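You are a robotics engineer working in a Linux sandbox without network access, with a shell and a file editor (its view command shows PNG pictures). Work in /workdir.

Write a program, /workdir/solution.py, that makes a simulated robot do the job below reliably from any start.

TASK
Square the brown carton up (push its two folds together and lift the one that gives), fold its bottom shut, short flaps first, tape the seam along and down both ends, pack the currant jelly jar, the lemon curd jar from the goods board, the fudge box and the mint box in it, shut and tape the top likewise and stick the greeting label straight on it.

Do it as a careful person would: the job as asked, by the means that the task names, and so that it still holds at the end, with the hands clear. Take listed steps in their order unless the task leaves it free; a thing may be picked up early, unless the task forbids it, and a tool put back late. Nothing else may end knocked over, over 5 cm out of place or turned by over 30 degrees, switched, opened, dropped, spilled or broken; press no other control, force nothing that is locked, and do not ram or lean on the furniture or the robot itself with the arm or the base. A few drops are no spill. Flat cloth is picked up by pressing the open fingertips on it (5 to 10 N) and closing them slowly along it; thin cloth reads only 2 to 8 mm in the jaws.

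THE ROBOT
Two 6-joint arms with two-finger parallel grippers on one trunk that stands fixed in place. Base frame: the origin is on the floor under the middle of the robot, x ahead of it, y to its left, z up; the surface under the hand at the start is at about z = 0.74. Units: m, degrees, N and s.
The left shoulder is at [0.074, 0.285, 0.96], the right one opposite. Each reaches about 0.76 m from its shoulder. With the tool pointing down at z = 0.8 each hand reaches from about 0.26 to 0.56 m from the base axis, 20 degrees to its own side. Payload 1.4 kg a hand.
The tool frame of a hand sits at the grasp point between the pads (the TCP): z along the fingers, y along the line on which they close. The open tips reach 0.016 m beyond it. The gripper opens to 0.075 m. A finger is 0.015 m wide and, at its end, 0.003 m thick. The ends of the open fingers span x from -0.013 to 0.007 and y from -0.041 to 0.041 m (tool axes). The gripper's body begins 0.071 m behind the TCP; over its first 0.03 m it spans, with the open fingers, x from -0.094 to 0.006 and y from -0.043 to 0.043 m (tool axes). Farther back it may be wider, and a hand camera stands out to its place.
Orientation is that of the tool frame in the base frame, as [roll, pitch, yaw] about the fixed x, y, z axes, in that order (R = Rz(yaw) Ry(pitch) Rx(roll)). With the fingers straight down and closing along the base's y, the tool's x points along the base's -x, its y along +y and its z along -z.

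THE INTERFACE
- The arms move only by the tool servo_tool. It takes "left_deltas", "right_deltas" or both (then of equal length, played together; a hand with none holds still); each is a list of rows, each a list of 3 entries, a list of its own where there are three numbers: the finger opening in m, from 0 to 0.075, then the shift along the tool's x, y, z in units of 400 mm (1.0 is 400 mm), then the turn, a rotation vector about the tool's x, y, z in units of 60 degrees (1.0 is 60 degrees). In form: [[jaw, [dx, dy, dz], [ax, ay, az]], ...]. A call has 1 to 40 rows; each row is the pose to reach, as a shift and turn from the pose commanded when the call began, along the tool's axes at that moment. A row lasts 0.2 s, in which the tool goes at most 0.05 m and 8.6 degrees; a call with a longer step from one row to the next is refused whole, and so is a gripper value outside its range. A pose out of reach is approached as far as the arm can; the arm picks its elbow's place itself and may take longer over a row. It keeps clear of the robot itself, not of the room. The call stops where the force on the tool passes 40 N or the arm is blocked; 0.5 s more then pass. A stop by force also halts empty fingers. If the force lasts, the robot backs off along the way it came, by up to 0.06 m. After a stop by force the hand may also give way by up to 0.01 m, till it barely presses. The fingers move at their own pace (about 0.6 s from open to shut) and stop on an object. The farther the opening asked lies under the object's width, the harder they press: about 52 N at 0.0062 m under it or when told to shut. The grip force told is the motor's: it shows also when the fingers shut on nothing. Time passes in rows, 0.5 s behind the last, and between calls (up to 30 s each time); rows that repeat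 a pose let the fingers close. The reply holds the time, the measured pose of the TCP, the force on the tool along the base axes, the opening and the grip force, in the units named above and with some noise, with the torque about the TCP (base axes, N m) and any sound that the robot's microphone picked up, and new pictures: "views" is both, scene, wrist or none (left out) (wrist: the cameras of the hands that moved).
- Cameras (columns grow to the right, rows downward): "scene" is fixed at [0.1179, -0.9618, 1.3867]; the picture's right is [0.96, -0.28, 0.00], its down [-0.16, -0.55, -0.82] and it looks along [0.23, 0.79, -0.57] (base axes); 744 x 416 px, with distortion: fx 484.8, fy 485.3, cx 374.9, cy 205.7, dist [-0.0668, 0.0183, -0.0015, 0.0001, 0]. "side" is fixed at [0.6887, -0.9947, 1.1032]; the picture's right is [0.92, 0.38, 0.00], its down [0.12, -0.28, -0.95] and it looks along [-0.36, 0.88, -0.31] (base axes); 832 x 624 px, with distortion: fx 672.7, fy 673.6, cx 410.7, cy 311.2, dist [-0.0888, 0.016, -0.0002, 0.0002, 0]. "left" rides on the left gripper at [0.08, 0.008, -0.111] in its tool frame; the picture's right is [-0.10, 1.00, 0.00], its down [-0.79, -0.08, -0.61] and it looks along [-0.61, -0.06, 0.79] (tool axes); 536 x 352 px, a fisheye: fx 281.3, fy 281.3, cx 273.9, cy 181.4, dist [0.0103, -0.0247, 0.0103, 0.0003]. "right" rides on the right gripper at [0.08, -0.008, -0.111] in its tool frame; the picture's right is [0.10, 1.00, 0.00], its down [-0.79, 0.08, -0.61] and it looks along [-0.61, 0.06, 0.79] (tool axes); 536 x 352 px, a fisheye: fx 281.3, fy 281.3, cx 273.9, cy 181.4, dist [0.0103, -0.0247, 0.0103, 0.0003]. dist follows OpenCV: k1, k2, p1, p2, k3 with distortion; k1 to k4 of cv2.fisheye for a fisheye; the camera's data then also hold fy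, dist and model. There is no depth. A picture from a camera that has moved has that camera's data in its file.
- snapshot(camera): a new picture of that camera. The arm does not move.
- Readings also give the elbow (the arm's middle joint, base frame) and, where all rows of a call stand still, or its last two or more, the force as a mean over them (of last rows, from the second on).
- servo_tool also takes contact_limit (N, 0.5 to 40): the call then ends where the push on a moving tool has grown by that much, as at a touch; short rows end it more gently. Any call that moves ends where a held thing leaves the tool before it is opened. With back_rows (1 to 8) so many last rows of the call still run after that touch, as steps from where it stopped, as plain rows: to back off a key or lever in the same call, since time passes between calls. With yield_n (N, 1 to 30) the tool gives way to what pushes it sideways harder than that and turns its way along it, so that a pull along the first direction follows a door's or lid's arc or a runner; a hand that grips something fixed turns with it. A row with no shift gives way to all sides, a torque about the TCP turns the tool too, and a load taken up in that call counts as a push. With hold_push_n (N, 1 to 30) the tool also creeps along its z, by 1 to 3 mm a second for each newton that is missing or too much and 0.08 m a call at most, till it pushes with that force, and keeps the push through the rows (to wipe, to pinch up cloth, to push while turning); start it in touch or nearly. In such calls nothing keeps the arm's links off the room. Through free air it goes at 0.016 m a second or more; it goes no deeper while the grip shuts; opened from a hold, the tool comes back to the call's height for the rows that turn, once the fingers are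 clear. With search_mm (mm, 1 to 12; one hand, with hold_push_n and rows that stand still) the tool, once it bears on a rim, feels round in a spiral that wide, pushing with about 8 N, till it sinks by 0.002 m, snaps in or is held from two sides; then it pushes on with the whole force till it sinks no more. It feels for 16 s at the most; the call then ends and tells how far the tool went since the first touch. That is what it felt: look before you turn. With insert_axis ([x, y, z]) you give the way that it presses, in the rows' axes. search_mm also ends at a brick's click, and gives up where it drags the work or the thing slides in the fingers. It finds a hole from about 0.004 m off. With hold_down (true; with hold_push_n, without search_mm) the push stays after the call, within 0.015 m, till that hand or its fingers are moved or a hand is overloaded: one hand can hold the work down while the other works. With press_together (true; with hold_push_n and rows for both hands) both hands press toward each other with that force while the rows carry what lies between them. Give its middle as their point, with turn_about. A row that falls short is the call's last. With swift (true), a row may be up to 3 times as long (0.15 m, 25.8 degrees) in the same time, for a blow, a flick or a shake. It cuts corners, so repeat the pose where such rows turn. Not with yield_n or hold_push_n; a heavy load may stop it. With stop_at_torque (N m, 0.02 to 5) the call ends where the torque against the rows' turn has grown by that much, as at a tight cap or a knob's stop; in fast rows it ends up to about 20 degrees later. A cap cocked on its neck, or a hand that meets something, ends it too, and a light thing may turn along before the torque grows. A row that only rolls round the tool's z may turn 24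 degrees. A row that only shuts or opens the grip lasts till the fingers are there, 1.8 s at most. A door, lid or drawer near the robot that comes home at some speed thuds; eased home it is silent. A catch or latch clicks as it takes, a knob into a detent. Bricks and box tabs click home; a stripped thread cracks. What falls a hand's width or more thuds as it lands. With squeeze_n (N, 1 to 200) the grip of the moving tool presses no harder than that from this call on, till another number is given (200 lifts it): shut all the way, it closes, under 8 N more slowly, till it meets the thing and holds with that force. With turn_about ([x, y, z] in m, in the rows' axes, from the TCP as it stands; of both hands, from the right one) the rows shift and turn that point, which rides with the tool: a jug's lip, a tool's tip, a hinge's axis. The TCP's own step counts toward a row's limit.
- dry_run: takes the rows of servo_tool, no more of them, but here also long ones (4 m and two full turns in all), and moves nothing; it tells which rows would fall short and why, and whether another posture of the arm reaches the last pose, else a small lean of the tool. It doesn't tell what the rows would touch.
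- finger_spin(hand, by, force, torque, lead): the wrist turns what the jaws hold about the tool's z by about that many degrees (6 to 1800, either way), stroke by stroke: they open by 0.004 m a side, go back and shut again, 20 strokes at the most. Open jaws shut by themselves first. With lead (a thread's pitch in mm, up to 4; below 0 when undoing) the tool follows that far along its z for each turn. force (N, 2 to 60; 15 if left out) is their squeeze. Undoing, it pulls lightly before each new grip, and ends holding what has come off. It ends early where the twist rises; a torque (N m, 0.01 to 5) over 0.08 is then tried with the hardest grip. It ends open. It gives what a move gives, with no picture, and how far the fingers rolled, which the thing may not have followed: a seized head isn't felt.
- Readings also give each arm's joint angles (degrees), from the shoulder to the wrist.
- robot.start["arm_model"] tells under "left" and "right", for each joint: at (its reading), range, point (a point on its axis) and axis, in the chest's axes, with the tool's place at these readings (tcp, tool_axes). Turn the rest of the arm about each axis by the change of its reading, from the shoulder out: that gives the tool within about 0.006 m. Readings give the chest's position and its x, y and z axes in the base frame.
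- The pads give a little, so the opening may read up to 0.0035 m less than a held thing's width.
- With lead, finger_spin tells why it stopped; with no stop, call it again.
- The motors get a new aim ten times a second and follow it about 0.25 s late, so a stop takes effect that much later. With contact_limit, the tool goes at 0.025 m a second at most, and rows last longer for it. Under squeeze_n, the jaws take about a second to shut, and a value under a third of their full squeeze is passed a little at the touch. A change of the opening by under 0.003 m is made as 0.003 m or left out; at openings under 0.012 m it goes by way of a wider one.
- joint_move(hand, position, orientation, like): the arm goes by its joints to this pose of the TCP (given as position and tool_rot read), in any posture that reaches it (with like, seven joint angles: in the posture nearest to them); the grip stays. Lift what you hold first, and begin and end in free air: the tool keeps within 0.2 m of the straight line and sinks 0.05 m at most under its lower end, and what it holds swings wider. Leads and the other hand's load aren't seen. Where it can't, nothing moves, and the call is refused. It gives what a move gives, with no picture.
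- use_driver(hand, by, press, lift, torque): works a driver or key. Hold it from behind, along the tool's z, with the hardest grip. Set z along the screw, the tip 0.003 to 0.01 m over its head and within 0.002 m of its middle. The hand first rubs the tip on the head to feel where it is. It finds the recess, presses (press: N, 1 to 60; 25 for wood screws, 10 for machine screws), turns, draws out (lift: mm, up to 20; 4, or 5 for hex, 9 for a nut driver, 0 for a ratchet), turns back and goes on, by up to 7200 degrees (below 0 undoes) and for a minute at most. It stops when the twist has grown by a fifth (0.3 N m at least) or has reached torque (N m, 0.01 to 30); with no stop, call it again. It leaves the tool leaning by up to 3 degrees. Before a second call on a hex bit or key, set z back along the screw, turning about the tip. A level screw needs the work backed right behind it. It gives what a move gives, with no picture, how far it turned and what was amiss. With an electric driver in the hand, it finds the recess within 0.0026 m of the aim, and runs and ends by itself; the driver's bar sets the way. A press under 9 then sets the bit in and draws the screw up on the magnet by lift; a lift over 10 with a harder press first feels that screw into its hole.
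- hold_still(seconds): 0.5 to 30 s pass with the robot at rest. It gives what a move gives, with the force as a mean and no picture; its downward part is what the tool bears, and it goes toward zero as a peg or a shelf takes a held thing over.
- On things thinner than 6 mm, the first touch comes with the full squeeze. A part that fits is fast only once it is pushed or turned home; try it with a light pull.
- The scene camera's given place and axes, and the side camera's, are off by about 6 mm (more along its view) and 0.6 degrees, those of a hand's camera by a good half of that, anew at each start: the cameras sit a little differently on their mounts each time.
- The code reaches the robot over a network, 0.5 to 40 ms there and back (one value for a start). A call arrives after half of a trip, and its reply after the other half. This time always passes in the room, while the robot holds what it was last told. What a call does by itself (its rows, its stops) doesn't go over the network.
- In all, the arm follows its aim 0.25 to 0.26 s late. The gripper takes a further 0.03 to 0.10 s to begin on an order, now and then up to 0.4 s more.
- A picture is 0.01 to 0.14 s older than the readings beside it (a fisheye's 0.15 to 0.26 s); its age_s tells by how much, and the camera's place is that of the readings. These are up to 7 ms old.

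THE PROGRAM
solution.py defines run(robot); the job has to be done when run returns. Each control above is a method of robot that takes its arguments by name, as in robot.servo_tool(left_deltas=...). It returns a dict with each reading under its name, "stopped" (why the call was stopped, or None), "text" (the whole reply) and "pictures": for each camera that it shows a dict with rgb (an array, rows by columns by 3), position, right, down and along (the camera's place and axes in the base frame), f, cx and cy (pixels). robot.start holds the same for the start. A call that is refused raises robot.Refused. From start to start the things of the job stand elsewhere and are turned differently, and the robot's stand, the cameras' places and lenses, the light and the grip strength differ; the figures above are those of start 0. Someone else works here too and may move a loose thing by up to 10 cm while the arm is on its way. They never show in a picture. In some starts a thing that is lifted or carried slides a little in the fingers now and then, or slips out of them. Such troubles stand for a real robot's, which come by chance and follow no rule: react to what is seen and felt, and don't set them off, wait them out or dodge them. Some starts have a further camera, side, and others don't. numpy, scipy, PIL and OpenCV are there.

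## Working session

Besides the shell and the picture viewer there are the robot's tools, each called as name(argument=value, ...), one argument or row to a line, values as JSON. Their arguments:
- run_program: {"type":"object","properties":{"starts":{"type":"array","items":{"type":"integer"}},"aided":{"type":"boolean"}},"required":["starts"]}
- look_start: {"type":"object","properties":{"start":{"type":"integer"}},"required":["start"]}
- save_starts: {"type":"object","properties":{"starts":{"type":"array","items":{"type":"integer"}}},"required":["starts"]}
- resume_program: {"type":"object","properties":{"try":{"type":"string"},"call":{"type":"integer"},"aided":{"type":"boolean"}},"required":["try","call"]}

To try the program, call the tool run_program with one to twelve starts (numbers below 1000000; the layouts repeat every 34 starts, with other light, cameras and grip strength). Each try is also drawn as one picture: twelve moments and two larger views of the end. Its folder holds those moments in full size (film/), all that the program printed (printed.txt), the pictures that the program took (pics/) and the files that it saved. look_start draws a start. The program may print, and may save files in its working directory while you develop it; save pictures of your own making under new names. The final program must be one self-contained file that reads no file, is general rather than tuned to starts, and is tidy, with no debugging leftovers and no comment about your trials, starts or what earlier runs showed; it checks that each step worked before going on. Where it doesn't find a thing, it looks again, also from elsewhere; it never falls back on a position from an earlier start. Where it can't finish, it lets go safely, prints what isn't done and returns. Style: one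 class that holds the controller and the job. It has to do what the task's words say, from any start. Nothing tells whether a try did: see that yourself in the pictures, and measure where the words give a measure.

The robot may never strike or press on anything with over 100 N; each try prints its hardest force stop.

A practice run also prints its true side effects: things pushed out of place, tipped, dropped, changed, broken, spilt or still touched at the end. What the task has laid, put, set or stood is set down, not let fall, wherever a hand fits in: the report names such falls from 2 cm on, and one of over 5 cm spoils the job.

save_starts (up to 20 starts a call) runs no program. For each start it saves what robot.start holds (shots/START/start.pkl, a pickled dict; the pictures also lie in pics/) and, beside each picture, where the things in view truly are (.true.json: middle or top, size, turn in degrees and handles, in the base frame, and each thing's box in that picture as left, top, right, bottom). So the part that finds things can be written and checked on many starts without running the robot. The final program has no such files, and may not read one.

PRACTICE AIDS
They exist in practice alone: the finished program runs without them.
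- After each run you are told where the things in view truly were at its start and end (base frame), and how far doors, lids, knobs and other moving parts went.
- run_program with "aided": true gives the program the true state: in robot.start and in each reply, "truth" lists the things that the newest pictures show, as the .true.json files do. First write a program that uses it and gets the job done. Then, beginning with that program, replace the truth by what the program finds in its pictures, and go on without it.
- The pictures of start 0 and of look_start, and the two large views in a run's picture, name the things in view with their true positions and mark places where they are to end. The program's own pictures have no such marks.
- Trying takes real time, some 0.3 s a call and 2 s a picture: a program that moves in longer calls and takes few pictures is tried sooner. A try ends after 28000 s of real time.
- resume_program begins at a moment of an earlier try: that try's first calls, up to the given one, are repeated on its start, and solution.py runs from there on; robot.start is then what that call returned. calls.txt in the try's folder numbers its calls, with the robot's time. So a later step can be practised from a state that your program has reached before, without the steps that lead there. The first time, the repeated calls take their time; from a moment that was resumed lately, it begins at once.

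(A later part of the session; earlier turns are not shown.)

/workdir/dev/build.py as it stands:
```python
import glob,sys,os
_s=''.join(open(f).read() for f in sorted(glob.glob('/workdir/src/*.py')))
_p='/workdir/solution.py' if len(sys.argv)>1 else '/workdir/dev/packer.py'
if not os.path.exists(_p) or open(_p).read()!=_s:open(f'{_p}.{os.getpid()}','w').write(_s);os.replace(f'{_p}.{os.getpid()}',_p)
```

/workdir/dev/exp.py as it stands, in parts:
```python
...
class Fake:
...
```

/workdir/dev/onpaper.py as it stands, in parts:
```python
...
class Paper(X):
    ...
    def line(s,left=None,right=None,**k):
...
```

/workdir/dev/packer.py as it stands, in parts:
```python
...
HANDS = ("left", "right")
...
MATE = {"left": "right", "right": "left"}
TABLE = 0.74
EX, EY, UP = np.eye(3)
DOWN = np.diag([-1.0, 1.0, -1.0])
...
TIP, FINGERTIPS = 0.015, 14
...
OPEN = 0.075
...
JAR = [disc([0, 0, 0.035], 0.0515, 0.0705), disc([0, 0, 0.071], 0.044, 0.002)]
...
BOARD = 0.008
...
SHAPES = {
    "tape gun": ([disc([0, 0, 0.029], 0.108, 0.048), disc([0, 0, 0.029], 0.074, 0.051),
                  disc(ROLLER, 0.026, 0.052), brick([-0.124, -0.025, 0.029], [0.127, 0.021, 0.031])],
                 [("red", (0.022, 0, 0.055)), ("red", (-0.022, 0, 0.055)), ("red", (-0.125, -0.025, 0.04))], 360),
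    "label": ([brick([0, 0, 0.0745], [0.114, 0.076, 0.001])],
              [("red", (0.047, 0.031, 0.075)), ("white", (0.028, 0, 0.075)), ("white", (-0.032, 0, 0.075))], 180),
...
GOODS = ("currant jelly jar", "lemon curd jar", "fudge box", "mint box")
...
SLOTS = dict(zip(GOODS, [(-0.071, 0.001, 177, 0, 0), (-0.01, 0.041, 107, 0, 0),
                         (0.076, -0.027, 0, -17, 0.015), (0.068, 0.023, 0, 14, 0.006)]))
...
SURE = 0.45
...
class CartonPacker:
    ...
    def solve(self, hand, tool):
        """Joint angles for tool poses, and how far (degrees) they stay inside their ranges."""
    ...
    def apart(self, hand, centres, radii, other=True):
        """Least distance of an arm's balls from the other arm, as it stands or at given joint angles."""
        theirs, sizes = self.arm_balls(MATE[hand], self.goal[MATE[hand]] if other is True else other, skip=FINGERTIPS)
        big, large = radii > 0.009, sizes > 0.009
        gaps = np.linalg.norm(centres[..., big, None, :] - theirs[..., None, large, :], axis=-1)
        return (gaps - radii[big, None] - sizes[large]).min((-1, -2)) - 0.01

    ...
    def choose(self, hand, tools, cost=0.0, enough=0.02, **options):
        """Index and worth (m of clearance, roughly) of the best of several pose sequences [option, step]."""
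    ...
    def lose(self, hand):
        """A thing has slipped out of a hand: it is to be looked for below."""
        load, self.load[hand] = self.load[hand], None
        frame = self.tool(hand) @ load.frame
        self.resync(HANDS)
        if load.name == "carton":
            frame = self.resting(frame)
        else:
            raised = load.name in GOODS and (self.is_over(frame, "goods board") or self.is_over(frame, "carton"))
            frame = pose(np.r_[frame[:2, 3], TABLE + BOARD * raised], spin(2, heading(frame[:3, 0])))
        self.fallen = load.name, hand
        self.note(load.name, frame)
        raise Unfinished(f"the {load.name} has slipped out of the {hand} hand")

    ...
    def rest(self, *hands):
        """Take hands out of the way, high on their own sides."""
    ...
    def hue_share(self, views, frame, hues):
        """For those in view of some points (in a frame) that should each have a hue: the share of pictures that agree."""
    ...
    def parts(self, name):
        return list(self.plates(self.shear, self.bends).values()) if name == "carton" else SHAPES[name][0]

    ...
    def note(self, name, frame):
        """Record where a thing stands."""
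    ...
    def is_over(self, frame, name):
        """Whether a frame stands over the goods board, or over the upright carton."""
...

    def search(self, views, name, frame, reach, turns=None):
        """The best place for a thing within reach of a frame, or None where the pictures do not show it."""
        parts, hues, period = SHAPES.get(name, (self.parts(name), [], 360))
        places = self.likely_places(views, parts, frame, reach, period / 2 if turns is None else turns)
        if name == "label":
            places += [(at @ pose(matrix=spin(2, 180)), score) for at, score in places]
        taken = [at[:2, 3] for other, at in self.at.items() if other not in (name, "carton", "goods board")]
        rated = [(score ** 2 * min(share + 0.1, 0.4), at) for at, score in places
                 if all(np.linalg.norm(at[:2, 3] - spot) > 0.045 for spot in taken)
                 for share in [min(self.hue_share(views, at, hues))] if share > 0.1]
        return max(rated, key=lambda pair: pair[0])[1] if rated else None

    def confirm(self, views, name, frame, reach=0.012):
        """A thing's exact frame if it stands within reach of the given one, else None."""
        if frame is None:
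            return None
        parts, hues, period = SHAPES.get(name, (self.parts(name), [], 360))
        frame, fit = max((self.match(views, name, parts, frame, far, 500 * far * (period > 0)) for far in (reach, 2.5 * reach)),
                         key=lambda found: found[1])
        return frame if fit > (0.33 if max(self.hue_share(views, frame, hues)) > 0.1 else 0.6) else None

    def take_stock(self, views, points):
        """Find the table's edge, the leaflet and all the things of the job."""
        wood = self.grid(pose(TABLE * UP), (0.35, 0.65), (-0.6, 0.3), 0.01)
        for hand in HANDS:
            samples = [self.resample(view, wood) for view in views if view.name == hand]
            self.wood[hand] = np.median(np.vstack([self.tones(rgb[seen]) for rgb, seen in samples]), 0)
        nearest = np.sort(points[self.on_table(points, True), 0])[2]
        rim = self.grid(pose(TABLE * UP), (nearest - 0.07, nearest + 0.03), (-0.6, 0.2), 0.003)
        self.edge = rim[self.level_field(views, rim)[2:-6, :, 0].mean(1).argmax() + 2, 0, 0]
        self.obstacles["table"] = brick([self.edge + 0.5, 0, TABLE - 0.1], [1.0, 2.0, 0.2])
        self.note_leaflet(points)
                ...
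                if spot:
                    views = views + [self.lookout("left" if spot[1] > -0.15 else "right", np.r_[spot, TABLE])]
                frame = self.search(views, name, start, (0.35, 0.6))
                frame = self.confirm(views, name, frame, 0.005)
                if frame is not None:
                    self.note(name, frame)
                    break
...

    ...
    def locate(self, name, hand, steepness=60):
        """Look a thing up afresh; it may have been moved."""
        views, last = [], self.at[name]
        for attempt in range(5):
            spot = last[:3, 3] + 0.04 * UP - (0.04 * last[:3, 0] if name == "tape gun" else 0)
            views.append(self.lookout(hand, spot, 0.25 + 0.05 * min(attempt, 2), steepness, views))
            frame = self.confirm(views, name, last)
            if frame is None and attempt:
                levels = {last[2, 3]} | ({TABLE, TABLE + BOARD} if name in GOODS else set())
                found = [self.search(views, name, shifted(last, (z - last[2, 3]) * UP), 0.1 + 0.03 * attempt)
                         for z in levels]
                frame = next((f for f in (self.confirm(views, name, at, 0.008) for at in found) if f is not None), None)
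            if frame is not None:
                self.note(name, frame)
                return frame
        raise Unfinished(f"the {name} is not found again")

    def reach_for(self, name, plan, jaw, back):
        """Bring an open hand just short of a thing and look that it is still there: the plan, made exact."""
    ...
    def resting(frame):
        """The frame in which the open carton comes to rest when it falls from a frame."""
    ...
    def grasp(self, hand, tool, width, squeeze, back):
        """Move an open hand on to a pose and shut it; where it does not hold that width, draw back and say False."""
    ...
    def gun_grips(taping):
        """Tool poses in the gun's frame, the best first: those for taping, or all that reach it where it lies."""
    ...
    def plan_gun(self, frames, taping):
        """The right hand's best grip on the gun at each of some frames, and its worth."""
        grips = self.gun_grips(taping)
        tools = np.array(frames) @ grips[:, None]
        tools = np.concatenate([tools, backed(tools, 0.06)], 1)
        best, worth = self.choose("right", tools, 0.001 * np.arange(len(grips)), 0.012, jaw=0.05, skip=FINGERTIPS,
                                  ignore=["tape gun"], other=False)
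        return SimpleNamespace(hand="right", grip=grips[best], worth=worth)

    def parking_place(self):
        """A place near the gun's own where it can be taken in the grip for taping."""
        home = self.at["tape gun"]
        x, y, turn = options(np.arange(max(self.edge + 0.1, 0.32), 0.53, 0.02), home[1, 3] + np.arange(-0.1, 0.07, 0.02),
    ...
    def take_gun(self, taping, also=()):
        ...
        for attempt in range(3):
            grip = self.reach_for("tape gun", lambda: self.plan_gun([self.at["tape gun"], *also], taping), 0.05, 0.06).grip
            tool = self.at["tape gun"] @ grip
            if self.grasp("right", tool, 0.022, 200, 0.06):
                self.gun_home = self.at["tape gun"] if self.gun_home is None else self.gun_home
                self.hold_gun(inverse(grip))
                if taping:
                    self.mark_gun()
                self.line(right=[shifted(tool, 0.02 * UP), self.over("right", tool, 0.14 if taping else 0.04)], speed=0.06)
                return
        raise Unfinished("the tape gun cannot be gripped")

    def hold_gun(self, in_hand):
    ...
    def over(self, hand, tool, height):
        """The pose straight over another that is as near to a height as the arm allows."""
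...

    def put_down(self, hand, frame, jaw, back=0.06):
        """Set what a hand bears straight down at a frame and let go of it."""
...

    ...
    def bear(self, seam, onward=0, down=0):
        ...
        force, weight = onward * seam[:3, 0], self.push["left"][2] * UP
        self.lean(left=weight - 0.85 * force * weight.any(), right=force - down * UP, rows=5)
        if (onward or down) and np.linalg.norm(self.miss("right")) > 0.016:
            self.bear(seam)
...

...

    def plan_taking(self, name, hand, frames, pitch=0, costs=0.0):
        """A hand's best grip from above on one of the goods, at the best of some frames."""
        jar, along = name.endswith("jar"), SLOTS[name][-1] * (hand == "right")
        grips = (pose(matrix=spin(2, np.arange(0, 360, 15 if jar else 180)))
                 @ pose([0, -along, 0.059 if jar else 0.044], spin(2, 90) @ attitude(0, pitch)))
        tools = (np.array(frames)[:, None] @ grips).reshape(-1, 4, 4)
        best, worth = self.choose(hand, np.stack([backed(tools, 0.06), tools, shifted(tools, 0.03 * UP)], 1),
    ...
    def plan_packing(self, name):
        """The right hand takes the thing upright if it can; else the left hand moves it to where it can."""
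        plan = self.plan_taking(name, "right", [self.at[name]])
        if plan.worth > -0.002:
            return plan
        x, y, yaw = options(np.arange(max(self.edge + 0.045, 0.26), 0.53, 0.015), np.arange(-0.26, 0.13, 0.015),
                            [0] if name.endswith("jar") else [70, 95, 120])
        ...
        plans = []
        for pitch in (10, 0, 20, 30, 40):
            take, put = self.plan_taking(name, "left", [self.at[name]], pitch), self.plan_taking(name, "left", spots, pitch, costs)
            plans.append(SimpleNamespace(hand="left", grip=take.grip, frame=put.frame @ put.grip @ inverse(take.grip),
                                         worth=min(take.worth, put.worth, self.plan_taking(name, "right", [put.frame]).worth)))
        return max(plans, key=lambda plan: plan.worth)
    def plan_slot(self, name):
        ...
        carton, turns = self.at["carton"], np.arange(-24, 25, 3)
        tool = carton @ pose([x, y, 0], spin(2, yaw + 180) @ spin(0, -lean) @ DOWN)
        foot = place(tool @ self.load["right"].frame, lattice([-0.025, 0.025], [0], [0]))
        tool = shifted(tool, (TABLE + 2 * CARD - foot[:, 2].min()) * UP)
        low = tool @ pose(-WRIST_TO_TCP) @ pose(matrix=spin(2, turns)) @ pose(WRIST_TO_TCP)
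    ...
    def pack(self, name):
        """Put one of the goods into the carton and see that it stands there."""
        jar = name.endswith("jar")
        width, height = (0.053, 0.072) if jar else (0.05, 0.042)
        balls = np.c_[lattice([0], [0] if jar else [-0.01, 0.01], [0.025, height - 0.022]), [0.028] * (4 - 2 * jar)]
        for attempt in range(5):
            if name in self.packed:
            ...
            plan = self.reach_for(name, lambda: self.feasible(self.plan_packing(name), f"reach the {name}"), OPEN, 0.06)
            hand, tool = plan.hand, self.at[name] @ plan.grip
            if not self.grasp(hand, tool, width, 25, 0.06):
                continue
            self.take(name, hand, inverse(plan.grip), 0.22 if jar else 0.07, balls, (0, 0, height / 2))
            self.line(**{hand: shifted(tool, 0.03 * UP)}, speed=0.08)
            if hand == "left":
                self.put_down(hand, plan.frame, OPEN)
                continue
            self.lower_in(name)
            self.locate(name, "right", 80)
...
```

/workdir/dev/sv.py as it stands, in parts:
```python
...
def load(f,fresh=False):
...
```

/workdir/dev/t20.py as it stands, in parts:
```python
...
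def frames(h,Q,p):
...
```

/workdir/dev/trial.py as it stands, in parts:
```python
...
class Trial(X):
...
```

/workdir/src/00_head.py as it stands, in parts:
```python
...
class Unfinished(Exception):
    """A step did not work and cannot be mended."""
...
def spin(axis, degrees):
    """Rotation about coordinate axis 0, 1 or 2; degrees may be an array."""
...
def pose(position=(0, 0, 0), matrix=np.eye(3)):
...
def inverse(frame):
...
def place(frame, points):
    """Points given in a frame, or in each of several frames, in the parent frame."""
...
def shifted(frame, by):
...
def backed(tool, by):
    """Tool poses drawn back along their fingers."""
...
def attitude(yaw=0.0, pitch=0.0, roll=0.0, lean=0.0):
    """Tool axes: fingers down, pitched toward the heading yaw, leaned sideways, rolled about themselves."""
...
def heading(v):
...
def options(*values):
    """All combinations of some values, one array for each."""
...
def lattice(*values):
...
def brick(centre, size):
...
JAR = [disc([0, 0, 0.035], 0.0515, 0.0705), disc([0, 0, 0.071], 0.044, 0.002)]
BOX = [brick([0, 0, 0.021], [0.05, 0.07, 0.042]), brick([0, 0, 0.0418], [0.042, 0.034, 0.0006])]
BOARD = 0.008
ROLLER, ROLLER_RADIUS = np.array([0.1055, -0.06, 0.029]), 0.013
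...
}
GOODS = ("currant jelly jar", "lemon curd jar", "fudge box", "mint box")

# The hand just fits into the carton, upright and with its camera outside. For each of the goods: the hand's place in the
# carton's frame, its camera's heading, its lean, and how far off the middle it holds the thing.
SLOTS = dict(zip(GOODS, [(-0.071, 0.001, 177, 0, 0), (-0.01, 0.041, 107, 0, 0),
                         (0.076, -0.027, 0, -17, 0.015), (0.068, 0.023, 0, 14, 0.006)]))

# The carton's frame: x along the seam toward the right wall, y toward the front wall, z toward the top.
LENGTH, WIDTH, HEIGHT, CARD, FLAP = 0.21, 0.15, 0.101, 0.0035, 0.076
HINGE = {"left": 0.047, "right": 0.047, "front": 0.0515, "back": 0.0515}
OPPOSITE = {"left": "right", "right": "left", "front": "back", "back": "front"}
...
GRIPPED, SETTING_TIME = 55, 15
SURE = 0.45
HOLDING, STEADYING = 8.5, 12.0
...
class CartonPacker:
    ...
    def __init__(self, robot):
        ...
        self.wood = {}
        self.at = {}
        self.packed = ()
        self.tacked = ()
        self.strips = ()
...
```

```bash
cd /workdir; grep -h "TROUBLE\|found tape\|confirm tape" runs/082_start39/log.txt | cut -c1-170 | tail -14; echo;  grep -h "slipped\|found tape\|take_gun" runs/082_start43/log.txt runs/082_start42/log.txt runs/081_start*/log.txt| cut -c1-130 | grep -B1 -A1 slipped; python3 dev/mont.py tmp/m1.png 2 1.3 runs/084_start43/pics/434_right.png runs/084_start43/pics/448_right.png runs/084_start43/pics/452_right.png runs/084_start42/pics/393_left.png
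```

```text
[29] 36s confirm tape gun 20 fit 1.03 moved[0 -2] err[3 4] 0
[191] 460s confirm tape gun 1 fit 0.83 moved[1 -1] err[4 3] 1
[201] 480s confirm tape gun 1 fit 1.08 moved[0 -1] err[5 2] -1
[251] 592s TROUBLE taping its bottom Unfinished('the tape gun has slipped out of the right hand') ['<lambda>:2205', 'tape:1929', 'put_down:1776', 'go:617', 'sweep:606', '
[518] 1196s confirm tape gun 1 fit 0.03 NO err[-59 72] -31
[520] 1198s confirm tape gun 1 fit 0.07 NO err[-59 72] -31
[522] 1202s confirm tape gun 2 fit 0.08 NO err[-59 72] -31
[522] 1202s confirm tape gun 2 fit 1.09 moved[-1 1] err[-3 5] 1
[522] 1202s found tape gun [510 -589] err [-3 5] 1
[522] 1202s TROUBLE taping its top Unfinished("a place is out of the right arm's reach") ['<lambda>:2209', 'tape:1923', 'take_gun:1762', 'reach_for:1182', 'go:613']
[533] 1222s TROUBLE taping its top Unfinished("a place is out of the right arm's reach") ['<lambda>:2209', 'tape:1922', 'move_gun:1785', 'take_gun:1762', 'reach_for:1182'
[544] 1240s TROUBLE taping its top Unfinished("a place is out of the right arm's reach") ['<lambda>:2209', 'tape:1922', 'move_gun:1785', 'take_gun:1762', 'reach_for:1182'
[555] 1259s TROUBLE taping its top Unfinished("a place is out of the right arm's reach") ['<lambda>:2209', 'tape:1922', 'move_gun:1785', 'take_gun:1762', 'reach_for:1182'
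[566] 1277s TROUBLE taping its top Unfinished("a place is out of the right arm's reach") ['<lambda>:2209', 'tape:1922', 'move_gun:1785', 'take_gun:1762', 'reach_for:1182'

[301] 713s take_gun:1767 r[243 -672 794] e[1 0 -1] o26/5 r0 w21.7 
[304] 718s TROUBLE taping its bottom Unfinished('the tape gun has slipped out of the right hand') ['<lambda>:2205', 'tape:1927', '
[325] 758s found tape gun [332 -635] err [-3 1] 1
[332] 769s TROUBLE taping its bottom Unfinished('the tape gun has slipped out of the right hand') ['<lambda>:2205', 'tape:1923', '
[349] 805s take_gun:1767 r[288 -701 793] e[2 2 -2] o28/4 r1 w21.7 
[408] 938s take_gun:1767 r[286 -703 794] e[2 0 -0] o27/4 r1 w22.0 
[411] 944s TROUBLE taping its bottom Unfinished('the tape gun has slipped out of the right hand') ['<lambda>:2205', 'tape:1927', '
[185] 460s take_gun:1767 r[559 -514 794] e[2 -1 -2] o51/7 r1 w21.7 
[197] 484s take_gun:1767 r[303 -559 793] e[-0 2 -1] o23/4 r1 w21.7 
[394] 934s TROUBLE packing the fudge box Unfinished('the fudge box has slipped out of the left hand') ['<lambda>:2207', 'pack:2114
[592] 1414s take_gun:1767 r[304 -560 793] e[1 1 -1] o23/4 r0 w21.7 
--
[715] 1692s take_gun:1767 r[311 -562 796] e[6 -2 1] o20/4 r1 w21.7 
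[775] 1824s TROUBLE taping its top Unfinished('the tape gun has slipped out of the right hand') ['<lambda>:2209', 'tape:1923', 'ta
[793] 1860s take_gun:1767 r[321 -565 796] e[0 2 1] o22/4 r1 w21.7 
--
[176] 440s take_gun:1755 r[293 -623 790] e[0 -0 -4] o28/4 r0 w21.8 
[184] 456s TROUBLE taping its bottom Unfinished('the tape gun has slipped out of the right hand') ['<lambda>:2184', 'tape:1905', '
[247] 609s found tape gun [398 -574] err [-4 7] 1
[254] 622s take_gun:1755 r[367 -655 793] e[1 1 -1] o26/3 r0 w21.8 
[260] 636s TROUBLE taping its bottom Unfinished('the tape gun has slipped out of the right hand') ['<lambda>:2184', 'tape:1905', '
[341] 824s TROUBLE taping its bottom Unfinished("a place is out of the right arm's reach") ['<lambda>:2184', 'tape:1901', 'move_gu[ WARN:0@0.082] global loadsave.cpp:275 findDecoder imread_('runs/084_start42/pics/393_left.png'): can't open/read file: check file path/integrity
Traceback (most recent call last):
  File "/workdir/dev/mont.py", line 14, in <module>
    mont(sys.argv[4:],int(sys.argv[2]),sys.argv[1],float(sys.argv[3]))
    ~~~~^^^^^^^^^^^^^^^^^^^^^^^^^^^^^^^^^^^^^^^^^^^^^^^^^^^^^^^^^^^^^^
  File "/workdir/dev/mont.py", line 4, in mont
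    ims=[cv2.resize(i,None,fx=scale,fy=scale,interpolation=cv2.INTER_AREA if scale<1 else cv2.INTER_CUBIC) for i in ims]
         ~~~~~~~~~~^^^^^^^^^^^^^^^^^^^^^^^^^^^^^^^^^^^^^^^^^^^^^^^^^^^^^^^^^^^^^^^^^^^^^^^^^^^^^^^^^^^^^^^
cv2.error: OpenCV(4.12.0) /io/opencv/modules/imgproc/src/resize.cpp:4208: error: (-215:Assertion failed) !ssize.empty() in function 'resize'
```

View /workdir/tmp/m1.png

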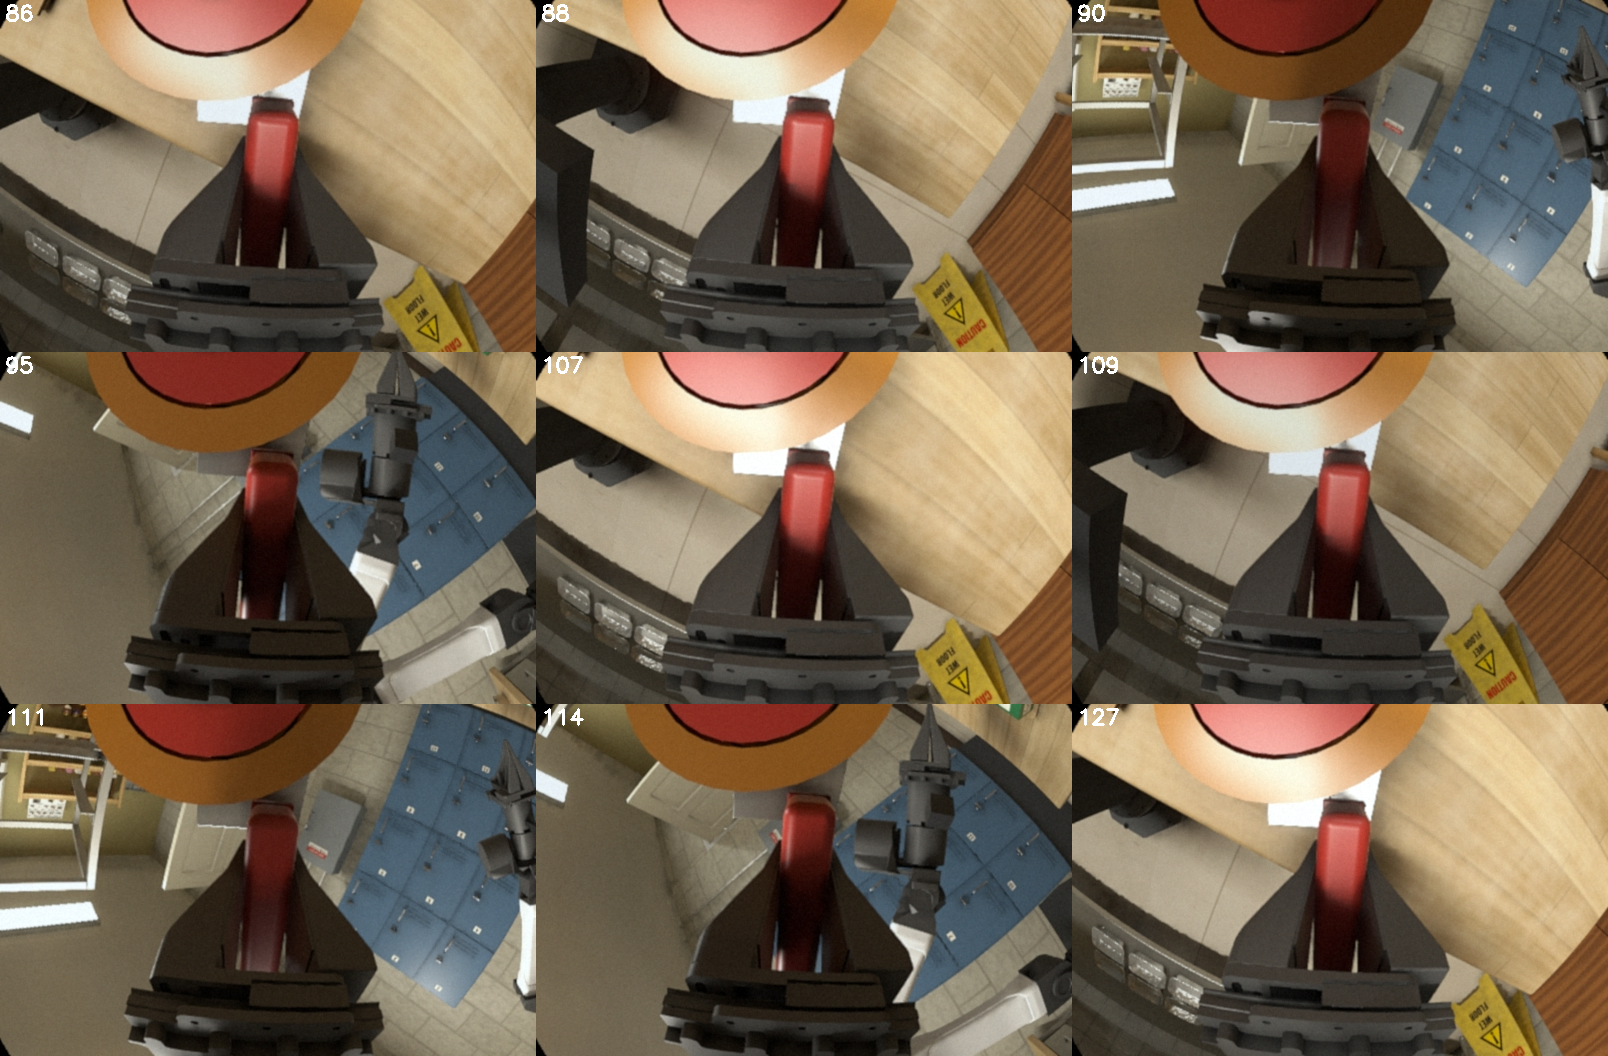

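```bash
cd /workdir; ls runs/084_start42/pics | grep png | tr '\n' ' ' | grep -o "3[6-9][0-9]_[a-z]*" | tr '\n' ' '; python3 dev/mont.py tmp/m1.png 2 1.1 runs/084_start43/pics/434_right.png runs/084_start43/pics/448_right.png runs/084_start43/pics/452_right.png runs/084_start43/pics/446_left.png
```

```text
365_left 367_right 370_left 387_right 394_left 
```

View /workdir/tmp/m1.png

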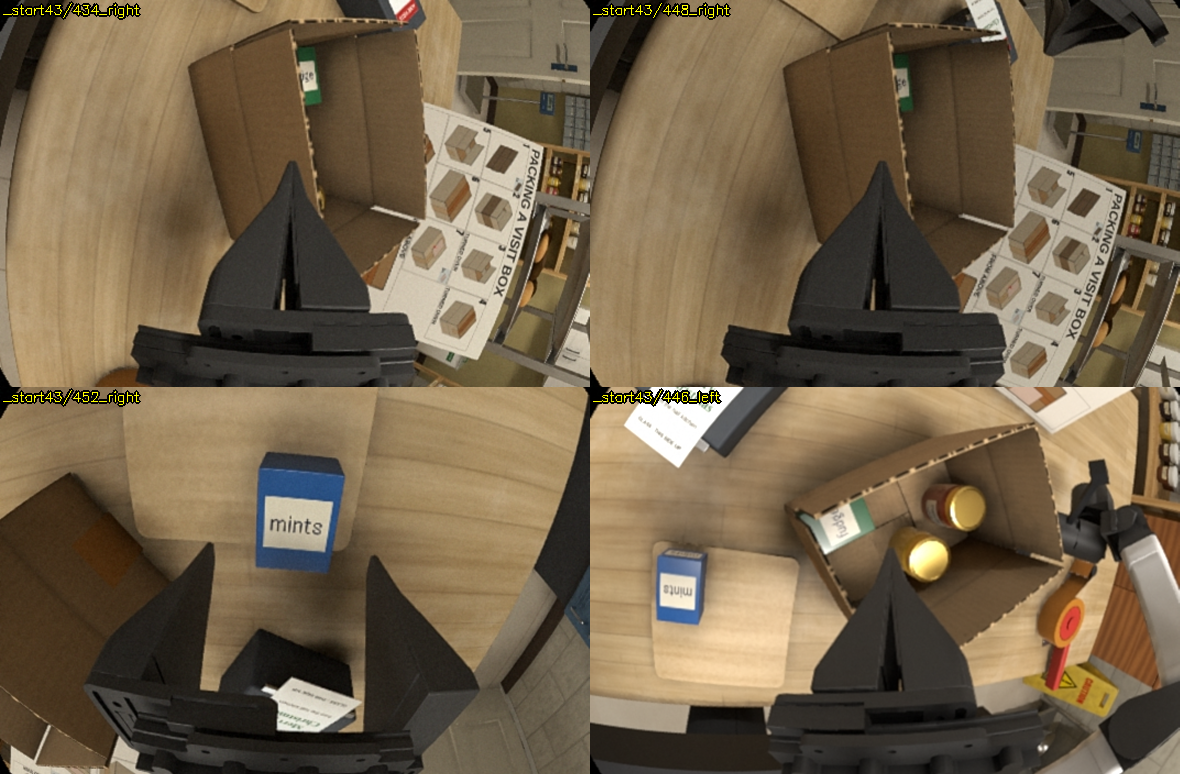

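```bash
cd /workdir; cat > tmp/d2.py <<'E'
import sys;sys.path.insert(0,'/workdir/dev')
from pv import *
b=Trial(Fake(3),'084_start39/s4')
G=b.gun_grips(False)
P=np.array([-0.087,-0.024,0.029])
L=np.concatenate([G]+[pose(P,spin(0,l))@pose(-P)@G for l in (-25,25)])
yaws=np.arange(-180,180,15)
for y in (-.3,-.45,-.6,-.7):
  o=''
  for x in (.3,.38,.46,.54,.62):
    F=pose([x,y,.74],spin(2,yaws))
    r=[]
    for g in (G,L):
        T=F[:,None]@g;m=np.minimum(b.solve('right',T)[1],b.solve('right',backed(T,.06))[1]).max(1)>1.5
        r.append(''.join('#' if k else '.' for k in m))
    print(x,y,*r)
E
python3 tmp/d2.py; grep -h "confirm.*\(jar\|box\)" runs/08[24]_start*/log.txt | awk '{print $4,$(NF-4),$0}' | grep -o "confirm [a-z]* .*fit [0-9.]* [NOm]*" | awk '{print $2,$(NF-3),$(NF-1),$NF}' | sort | awk '{a[$1" "$2]=a[$1" "$2]" "$3($4=="NO"?"N":"")}END{for(k in a)print k,a[k]}' | sort
```

```text
0.3 -0.3 ######################## ########################
0.38 -0.3 ######################## ########################
0.46 -0.3 ######################## ########################
0.54 -0.3 ..##################.... .#######################
0.62 -0.3 .......##########....... ...##################...
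0.3 -0.45 ######################## ########################
0.38 -0.45 ######################## ########################
0.46 -0.45 ######################## ########################
0.54 -0.45 ..###############....... .#####################..
0.62 -0.45 .......#########........ ...################.....
0.3 -0.6 ######################## ########################
0.38 -0.6 ######################## ########################
0.46 -0.6 .###############........ ####################...#
0.54 -0.6 .....##########......... .#################......
0.62 -0.6 ......########.......... ....############........
0.3 -0.7 ##################...### ####################.###
0.38 -0.7 .#############.......... ###################....#
0.46 -0.7 ....##########.......... .################.......
0.54 -0.7 ......#######........... ...############.........
0.62 -0.7 .......######........... .....#########..........
currant 1  0.55N 0.63 0.66 0.66 0.66 0.67 0.67 0.67 0.68 0.71 0.72 0.73 0.73 0.74 0.77 0.88 0.90
currant 20  0.82 0.84 0.84 0.85 0.85 0.85 0.86 0.86
fudge 1  0.05N 0.07N 0.98 0.99 1.00 1.01 1.02 1.02 1.03 1.04 1.08 1.11 1.12 1.13 1.13 1.14 1.15 1.17
fudge 2  0.07N 1.01
fudge 20  1.08 1.08 1.11 1.11 1.15 1.15 1.20 1.23
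lemon 1  0.63 0.65 0.68 0.69 0.69 0.70 0.71 0.71 0.72 0.72 0.81 0.83 0.84 0.86 0.88 0.97
lemon 20  0.92 0.92 0.93 0.93 0.95 0.96 0.96 0.97
mint 1  0.23N 0.24N 0.25N 0.27N 0.31N 0.34N 0.37 0.42 0.50 0.59 1.05 1.05 1.07 1.12 1.12 1.13 1.13 1.13 1.16 1.17 1.18 1.18 1.27
mint 2  0.19N 0.26N 0.36 0.45 1.09
mint 20  1.12 1.12 1.15 1.15 1.17 1.17 1.22 1.23
```

```bash
cd /workdir; cp -r src tmp/src_084; grep -h "confirm label" runs/08[24]_start*/log.txt | grep -o "label.*fit [0-9.]*" | sort | tr '\n' ';'; cat > tmp/e2.py <<'E'
import sys;sys.path.insert(0,'/workdir/dev'); from sub import sub
sub('00_','''BOX = [brick([0, 0, 0.021], [0.05, 0.07, 0.042]), brick([0, 0, 0.0418], [0.042, 0.034, 0.0006])]
''','''BOX = [brick([0, 0, 0.021], [0.05, 0.07, 0.042]), brick([0, 0, 0.0418], [0.042, 0.034, 0.0006])]
''','''GOODS = ("currant jelly jar", "lemon curd jar", "fudge box", "mint box")
''','''GOODS = ("currant jelly jar", "lemon curd jar", "fudge box", "mint box")

# The other shapes that the goods may show after a fall, and a jar's own frame when it lies with its lid toward y.
TIPPED = {name: [([brick([0, 0, 0.026], [0.0515, 0.072, 0.001])], [(hue, (0, -0.028, 0.03))], 360)]
          for name, hue in zip(GOODS[:2], ("red", "yellow"))}
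TIPPED.update({name: [([brick([0, 0, z / 2], [x, y, z])], [(hue, (0.4 * x, 0.4 * y, z)), (hue, (-0.4 * x, -0.4 * y, z))], 180)
                      for x, y, z in ((0.05, 0.042, 0.07), (0.042, 0.07, 0.05))]
               for name, hue in zip(GOODS[2:], ("green", "blue"))})
LYING = pose([0, -0.036, 0.026], spin(0, -90))
''','''        self.at = {}
''','''        self.at = {}
        self.shapes = dict(SHAPES)
''')
sub('10_','''big, large = radii > 0.009, sizes > 0.009''','''big, large = (radii > 0.009) | (radii < 0.0035), sizes > 0.009''')
sub('20_','''        if load.name == "carton":
            frame = self.resting(frame)
        else:
            raised = load.name in GOODS and (self.is_over(frame, "goods board") or self.is_over(frame, "carton"))
            frame = pose(np.r_[frame[:2, 3], TABLE + BOARD * raised], spin(2, heading(frame[:3, 0])))
        self.fallen = load.name, hand
        self.note(load.name, frame)
''','''        self.fallen = load.name, hand
        self.note(load.name, self.resting(frame) if load.name == "carton" else self.grounded(load.name, frame))
''')
sub('55_','''else SHAPES[name][0]''','''else self.shapes[name][0]''',
'''    def search(self, views''','''    def grounded(self, name, frame):
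        """A thing's frame set level on what lies below it."""
        raised = name in GOODS and (self.is_over(frame, "goods board") or self.is_over(frame, "carton"))
        return pose(np.r_[frame[:2, 3], TABLE + BOARD * raised], spin(2, heading(frame[:3, 0])))

    def search(self, views''',
'''        parts, hues, period = SHAPES.get(name, (self.parts(name), [], 360))
        places =''','''        parts, hues, period = self.shapes.get(name, (self.parts(name), [], 360))
        places =''',
'''    def confirm(self, views, name, frame, reach=0.012):
        """A thing's exact frame if it stands within reach of the given one, else None."""
        if frame is None:
            return None
        parts, hues, period = SHAPES.get(name, (self.parts(name), [], 360))
''','''    def rate(self, views, name, frame, reach):
        """A thing's best frame near a given one, and how well its edges and hues fit there."""
        parts, hues, period = self.shapes.get(name, (self.parts(name), [], 360))
''','''        return frame if fit > (0.33 if max(self.hue_share(views, frame, hues)) > 0.1 else 0.6) else None
''','''        return frame, fit - 0.22 * (max(self.hue_share(views, frame, hues)) <= 0.1)

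    def confirm(self, views, name, frame, reach=0.012):
        """A thing's exact frame if it plainly stands near the given one, else None."""
        frame, fit = self.rate(views, name, frame, reach)
        return frame if fit > (0.6 if name.endswith(("box", "gun")) else LIKELY) else None

    def discover(self, views, name, frame, reach):
        """Look for a thing within reach of a frame, lying in any way that it can; says whether it is found."""
        found = [(None, LIKELY, self.shapes[name])]
        for shape in (SHAPES[name], *TIPPED.get(name, ())):
            self.shapes[name] = shape
            at = self.search(views, name, frame, reach)
            if at is not None:
                found.append((*self.rate(views, name, self.grounded(name, at), 0.008), shape))
        frame, _, self.shapes[name] = max(found, key=lambda entry: entry[1])
        if frame is not None:
            self.note(name, frame)
        return frame is not None
''','''                frame = self.search(views, name, start, (0.35, 0.6))
                frame = self.confirm(views, name, frame, 0.005)
                if frame is not None:
''','''                frame = self.search(views, name, start, (0.35, 0.6))
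                frame, fit = (None, 0) if frame is None else self.rate(views, name, frame, 0.005)
                if fit > LIKELY:
''','''        """Look a thing up afresh; it may have been moved."""
        views, last = [], self.at[name]
''','''        """Look a thing up afresh; it may have been moved, or have fallen."""
        views, last = [], self.at[name]
        self.rest(MATE[hand])
''','''            frame = self.confirm(views, name, last)
            if frame is None and attempt:
                levels = {last[2, 3]} | ({TABLE, TABLE + BOARD} if name in GOODS else set())
                found = [self.search(views, name, shifted(last, (z - last[2, 3]) * UP), 0.1 + 0.03 * attempt)
                         for z in levels]
                frame = next((f for f in (self.confirm(views, name, at, 0.008) for at in found) if f is not None), None)
            if frame is not None:
                self.note(name, frame)
                return frame
''','''            frame = None if self.fallen else self.confirm(views, name, last)
            if frame is not None:
                self.note(name, frame)
            if frame is not None or attempt and self.discover(views, name, last, 0.1 + 0.03 * attempt):
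                return self.at[name]
''')
sub('00_','SURE = 0.45','LIKELY, SURE = 0.33, 0.45')
sub('76_','''        grips = self.gun_grips(taping)
        tools = np.array(frames) @ grips[:, None]
        tools = np.concatenate([tools, backed(tools, 0.06)], 1)
        best, worth = self.choose("right", tools, 0.001 * np.arange(len(grips)), 0.012, jaw=0.05, skip=FINGERTIPS,
                                  ignore=["tape gun"], other=False)
        return SimpleNamespace(hand="right", grip=grips[best], worth=worth)
''','''        grips = self.gun_grips(taping)
        rank, lean = options(range(len(grips)), [0] if taping else [0, -14, 14, -28, 28])
        grips = grips[rank.astype(int)]
        leaning = pose(grips[:, :3, 3], spin(0, lean) @ grips[:, :3, :3])
        tools = np.stack([frames[0] @ leaning] + [frame @ grips for frame in frames[1:]], 1)
        tools = np.concatenate([tools, backed(tools, 0.06)], 1)
        best, worth = self.choose("right", tools, 0.001 * rank + 0.002 * np.abs(lean), 0.012, jaw=0.05, skip=FINGERTIPS,
                                  ignore=["tape gun"], other=False)
        return SimpleNamespace(hand="right", grip=leaning[best], held=grips[best], worth=worth)
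''','''"""The right hand's best grip on the gun at each of some frames, and its worth."""''',
'''"""The right hand's best grip on the gun at each of some frames; at the first it may lean, and the gun turns with it."""''',
'''            grip = self.reach_for("tape gun", lambda: self.plan_gun([self.at["tape gun"], *also], taping), 0.05, 0.06).grip
            tool = self.at["tape gun"] @ grip
''','''            plan = self.reach_for("tape gun", lambda: self.plan_gun([self.at["tape gun"], *also], taping), 0.05, 0.06)
            tool = self.at["tape gun"] @ plan.grip
''','self.hold_gun(inverse(grip))','self.hold_gun(inverse(plan.held))',
'''        self.lean(left=weight - 0.85 * force * weight.any(), right=force - down * UP, rows=5)
''','''        if not self.lean(left=weight - 0.85 * force * weight.any(), right=force - down * UP, rows=5):
            raise Unfinished("the hands were stopped at the carton")
''')
sub('80_','''    def plan_taking(self, name, hand, frames, pitch=0, costs=0.0):
        """A hand's best grip from above on one of the goods, at the best of some frames."""
        jar, along = name.endswith("jar"), SLOTS[name][-1] * (hand == "right")
        grips = (pose(matrix=spin(2, np.arange(0, 360, 15 if jar else 180)))
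                 @ pose([0, -along, 0.059 if jar else 0.044], spin(2, 90) @ attitude(0, pitch)))
''','''    def size(self, name):
        """Width, length and height of one of the goods as it is to stand in the carton."""
        return 2 * (JAR if name.endswith("jar") else self.parts(name))[0].half

    def lies(self, name):
        return name.endswith("jar") and self.shapes[name][2] > 0

    def plan_taking(self, name, hand, frames, pitch=0, costs=0.0):
        """A hand's best grip from above on one of the goods, at the best of some frames."""
        jar, (_, length, height) = name.endswith("jar"), self.size(name)
        along = SLOTS[name][-1] * (hand == "right" and length > 0.06)
        level = 0.045 if self.lies(name) else 0.059 if jar else height + 0.002
        grips = (pose(matrix=spin(2, np.arange(0, 360, 15 if jar else 180)))
                 @ pose([0, -along, level], spin(2, 90) @ attitude(0, pitch)))
''','''        """The right hand takes the thing upright if it can; else the left hand moves it to where it can."""
        plan = self.plan_taking(name, "right", [self.at[name]])
        if plan.worth > -0.002:
            return plan
''','''        """The right hand takes the thing upright if it can; else it is first moved, or stood up, to where it can."""
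        own = LYING if self.lies(name) else np.eye(4)
        plan = self.plan_taking(name, "right", [self.at[name]])
        if plan.worth > -0.002 and not self.lies(name):
            return SimpleNamespace(hand="right", grip=plan.grip, held=plan.grip, relay=None, worth=plan.worth)
''','''        for pitch in (10, 0, 20, 30, 40):
            take, put = self.plan_taking(name, "left", [self.at[name]], pitch), self.plan_taking(name, "left", spots, pitch, costs)
            plans.append(SimpleNamespace(hand="left", grip=take.grip, frame=put.frame @ put.grip @ inverse(take.grip),
''','''        ways = (HANDS, (45, -45, 57, -57)) if self.lies(name) else (["left"], (10, 0, 20, 30, 40))
        for hand, pitch in itertools.product(*ways):
            take, put = self.plan_taking(name, hand, [self.at[name] @ own], pitch), self.plan_taking(name, hand, spots, pitch, costs)
            plans.append(SimpleNamespace(hand=hand, grip=own @ take.grip, held=take.grip,
                                         relay=put.frame @ put.grip @ inverse(take.grip),
''','''        tool = carton @ pose([x, y, 0], spin(2, yaw + 180) @ spin(0, -lean) @ DOWN)
        foot = place(tool @ self.load["right"].frame, lattice([-0.025, 0.025], [0], [0]))
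''','''        width, _, height = self.size(name)
        tool = backed(carton @ pose([x, y, 0], spin(2, yaw + 180) @ spin(0, -lean) @ DOWN), height - 0.042)
        foot = place(tool @ self.load["right"].frame, lattice([-width / 2, width / 2], [0], [0]))
''','''        jar = name.endswith("jar")
        width, height = (0.053, 0.072) if jar else (0.05, 0.042)
        balls = np.c_[lattice([0], [0] if jar else [-0.01, 0.01], [0.025, height - 0.022]), [0.028] * (4 - 2 * jar)]
        for attempt in range(5):''','''        for attempt in range(5):''','''            hand, tool = plan.hand, self.at[name] @ plan.grip
            if not self.grasp(hand, tool, width, 25, 0.06):
                continue
            self.take(name, hand, inverse(plan.grip), 0.22 if jar else 0.07, balls, (0, 0, height / 2))
            self.line(**{hand: shifted(tool, 0.03 * UP)}, speed=0.08)
            if hand == "left":
                self.put_down(hand, plan.frame, OPEN)
                continue
''','''            hand, tool, (width, length, height) = plan.hand, self.at[name] @ plan.grip, self.size(name)
            if not self.grasp(hand, tool, width + 0.001, 50 if self.lies(name) else 25, 0.06):
                continue
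            if self.lies(name):
                self.shapes[name] = SHAPES[name]
            balls = lattice([0], np.array([-1, 1]) * max(length / 2 - 0.025, 0), [0.025, height - 0.022], [0.028])
            self.take(name, hand, inverse(plan.held), 0.22 if name.endswith("jar") else 0.07, balls, (0, 0, height / 2))
            self.lift(hand, tool, 0.15 if plan.relay is None else 0.04)
            if plan.relay is not None:
                self.put_down(hand, plan.relay, OPEN)
                continue
''')
sub('76_','''                self.line(right=[shifted(tool, 0.02 * UP), self.over("right", tool, 0.14 if taping else 0.04)], speed=0.06)
                return
''','''                return self.lift("right", tool, 0.14 if taping else 0.04)
''','''    def put_down(self''','''    def lift(self, hand, tool, height):
        self.line(**{hand: [shifted(tool, 0.02 * UP), self.over(hand, tool, height)]}, speed=0.07)

    def put_down(self''')
E
python3 tmp/e2.py; python3 dev/build.py; grep -n "confirm(\|SHAPES" src/*.py dev/trial.py dev/paper.py dev/onpaper.py | cut -c1-170
```

```text
label 1 fit 1.13;label 1 fit 1.20;label 1 fit 1.23;label 1 fit 1.35;label 1 fit 1.42;label 1 fit 1.49;label 20 fit 1.33;label 20 fit 1.33;label 20 fit 1.33;label 20 fit 1.35;label 20 fit 1.36;label 20 fit 1.39;label 20 fit 1.51;label 20 fit 1.51;src/00_head.py:177:SHAPES = {
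src/00_head.py:242:        self.shapes = dict(SHAPES)
src/55_scene.py:51:    def confirm(self, views, name, frame, reach=0.012):
src/55_scene.py:59:        for shape in (SHAPES[name], *TIPPED.get(name, ())):
src/55_scene.py:136:            frame = None if self.fallen else self.confirm(views, name, last)
src/55_scene.py:151:            seen = self.confirm([self.snap(hand)], name, frame, 0.008)
src/80_pack.py:101:                self.shapes[name] = SHAPES[name]
src/82_label.py:69:            if self.confirm(views, "label", lying, 0.02) is not None:
src/90_run.py:55:        if name in SHAPES:
dev/trial.py:48:    def confirm(s,views,name,frame,*a):
dev/trial.py:49:        F=super().confirm(views,name,frame,*a)
dev/trial.py:53:                T=true_frame(s.seen,name);G=frame if F is None else F;e=f"err{fmt((G-T)[:2,3],1e3)} {wrap(heading(G[:3,0])-heading(T[:3,0]),SHAPES[name][2
dev/trial.py:69:            T=true_frame(s.seen,name);F=s.at[name];s.say('found',name,fmt(F[:2,3],1e3),'err',fmt((F-T)[:2,3],1e3),round(wrap(heading(F[:3,0])-heading(T[:3
dev/paper.py:40:    for name in(*SHAPES,'carton'):b.note(name,true_frame(T,name))
dev/onpaper.py:27:    def confirm(s,views,name,frame,*a):return frame
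```

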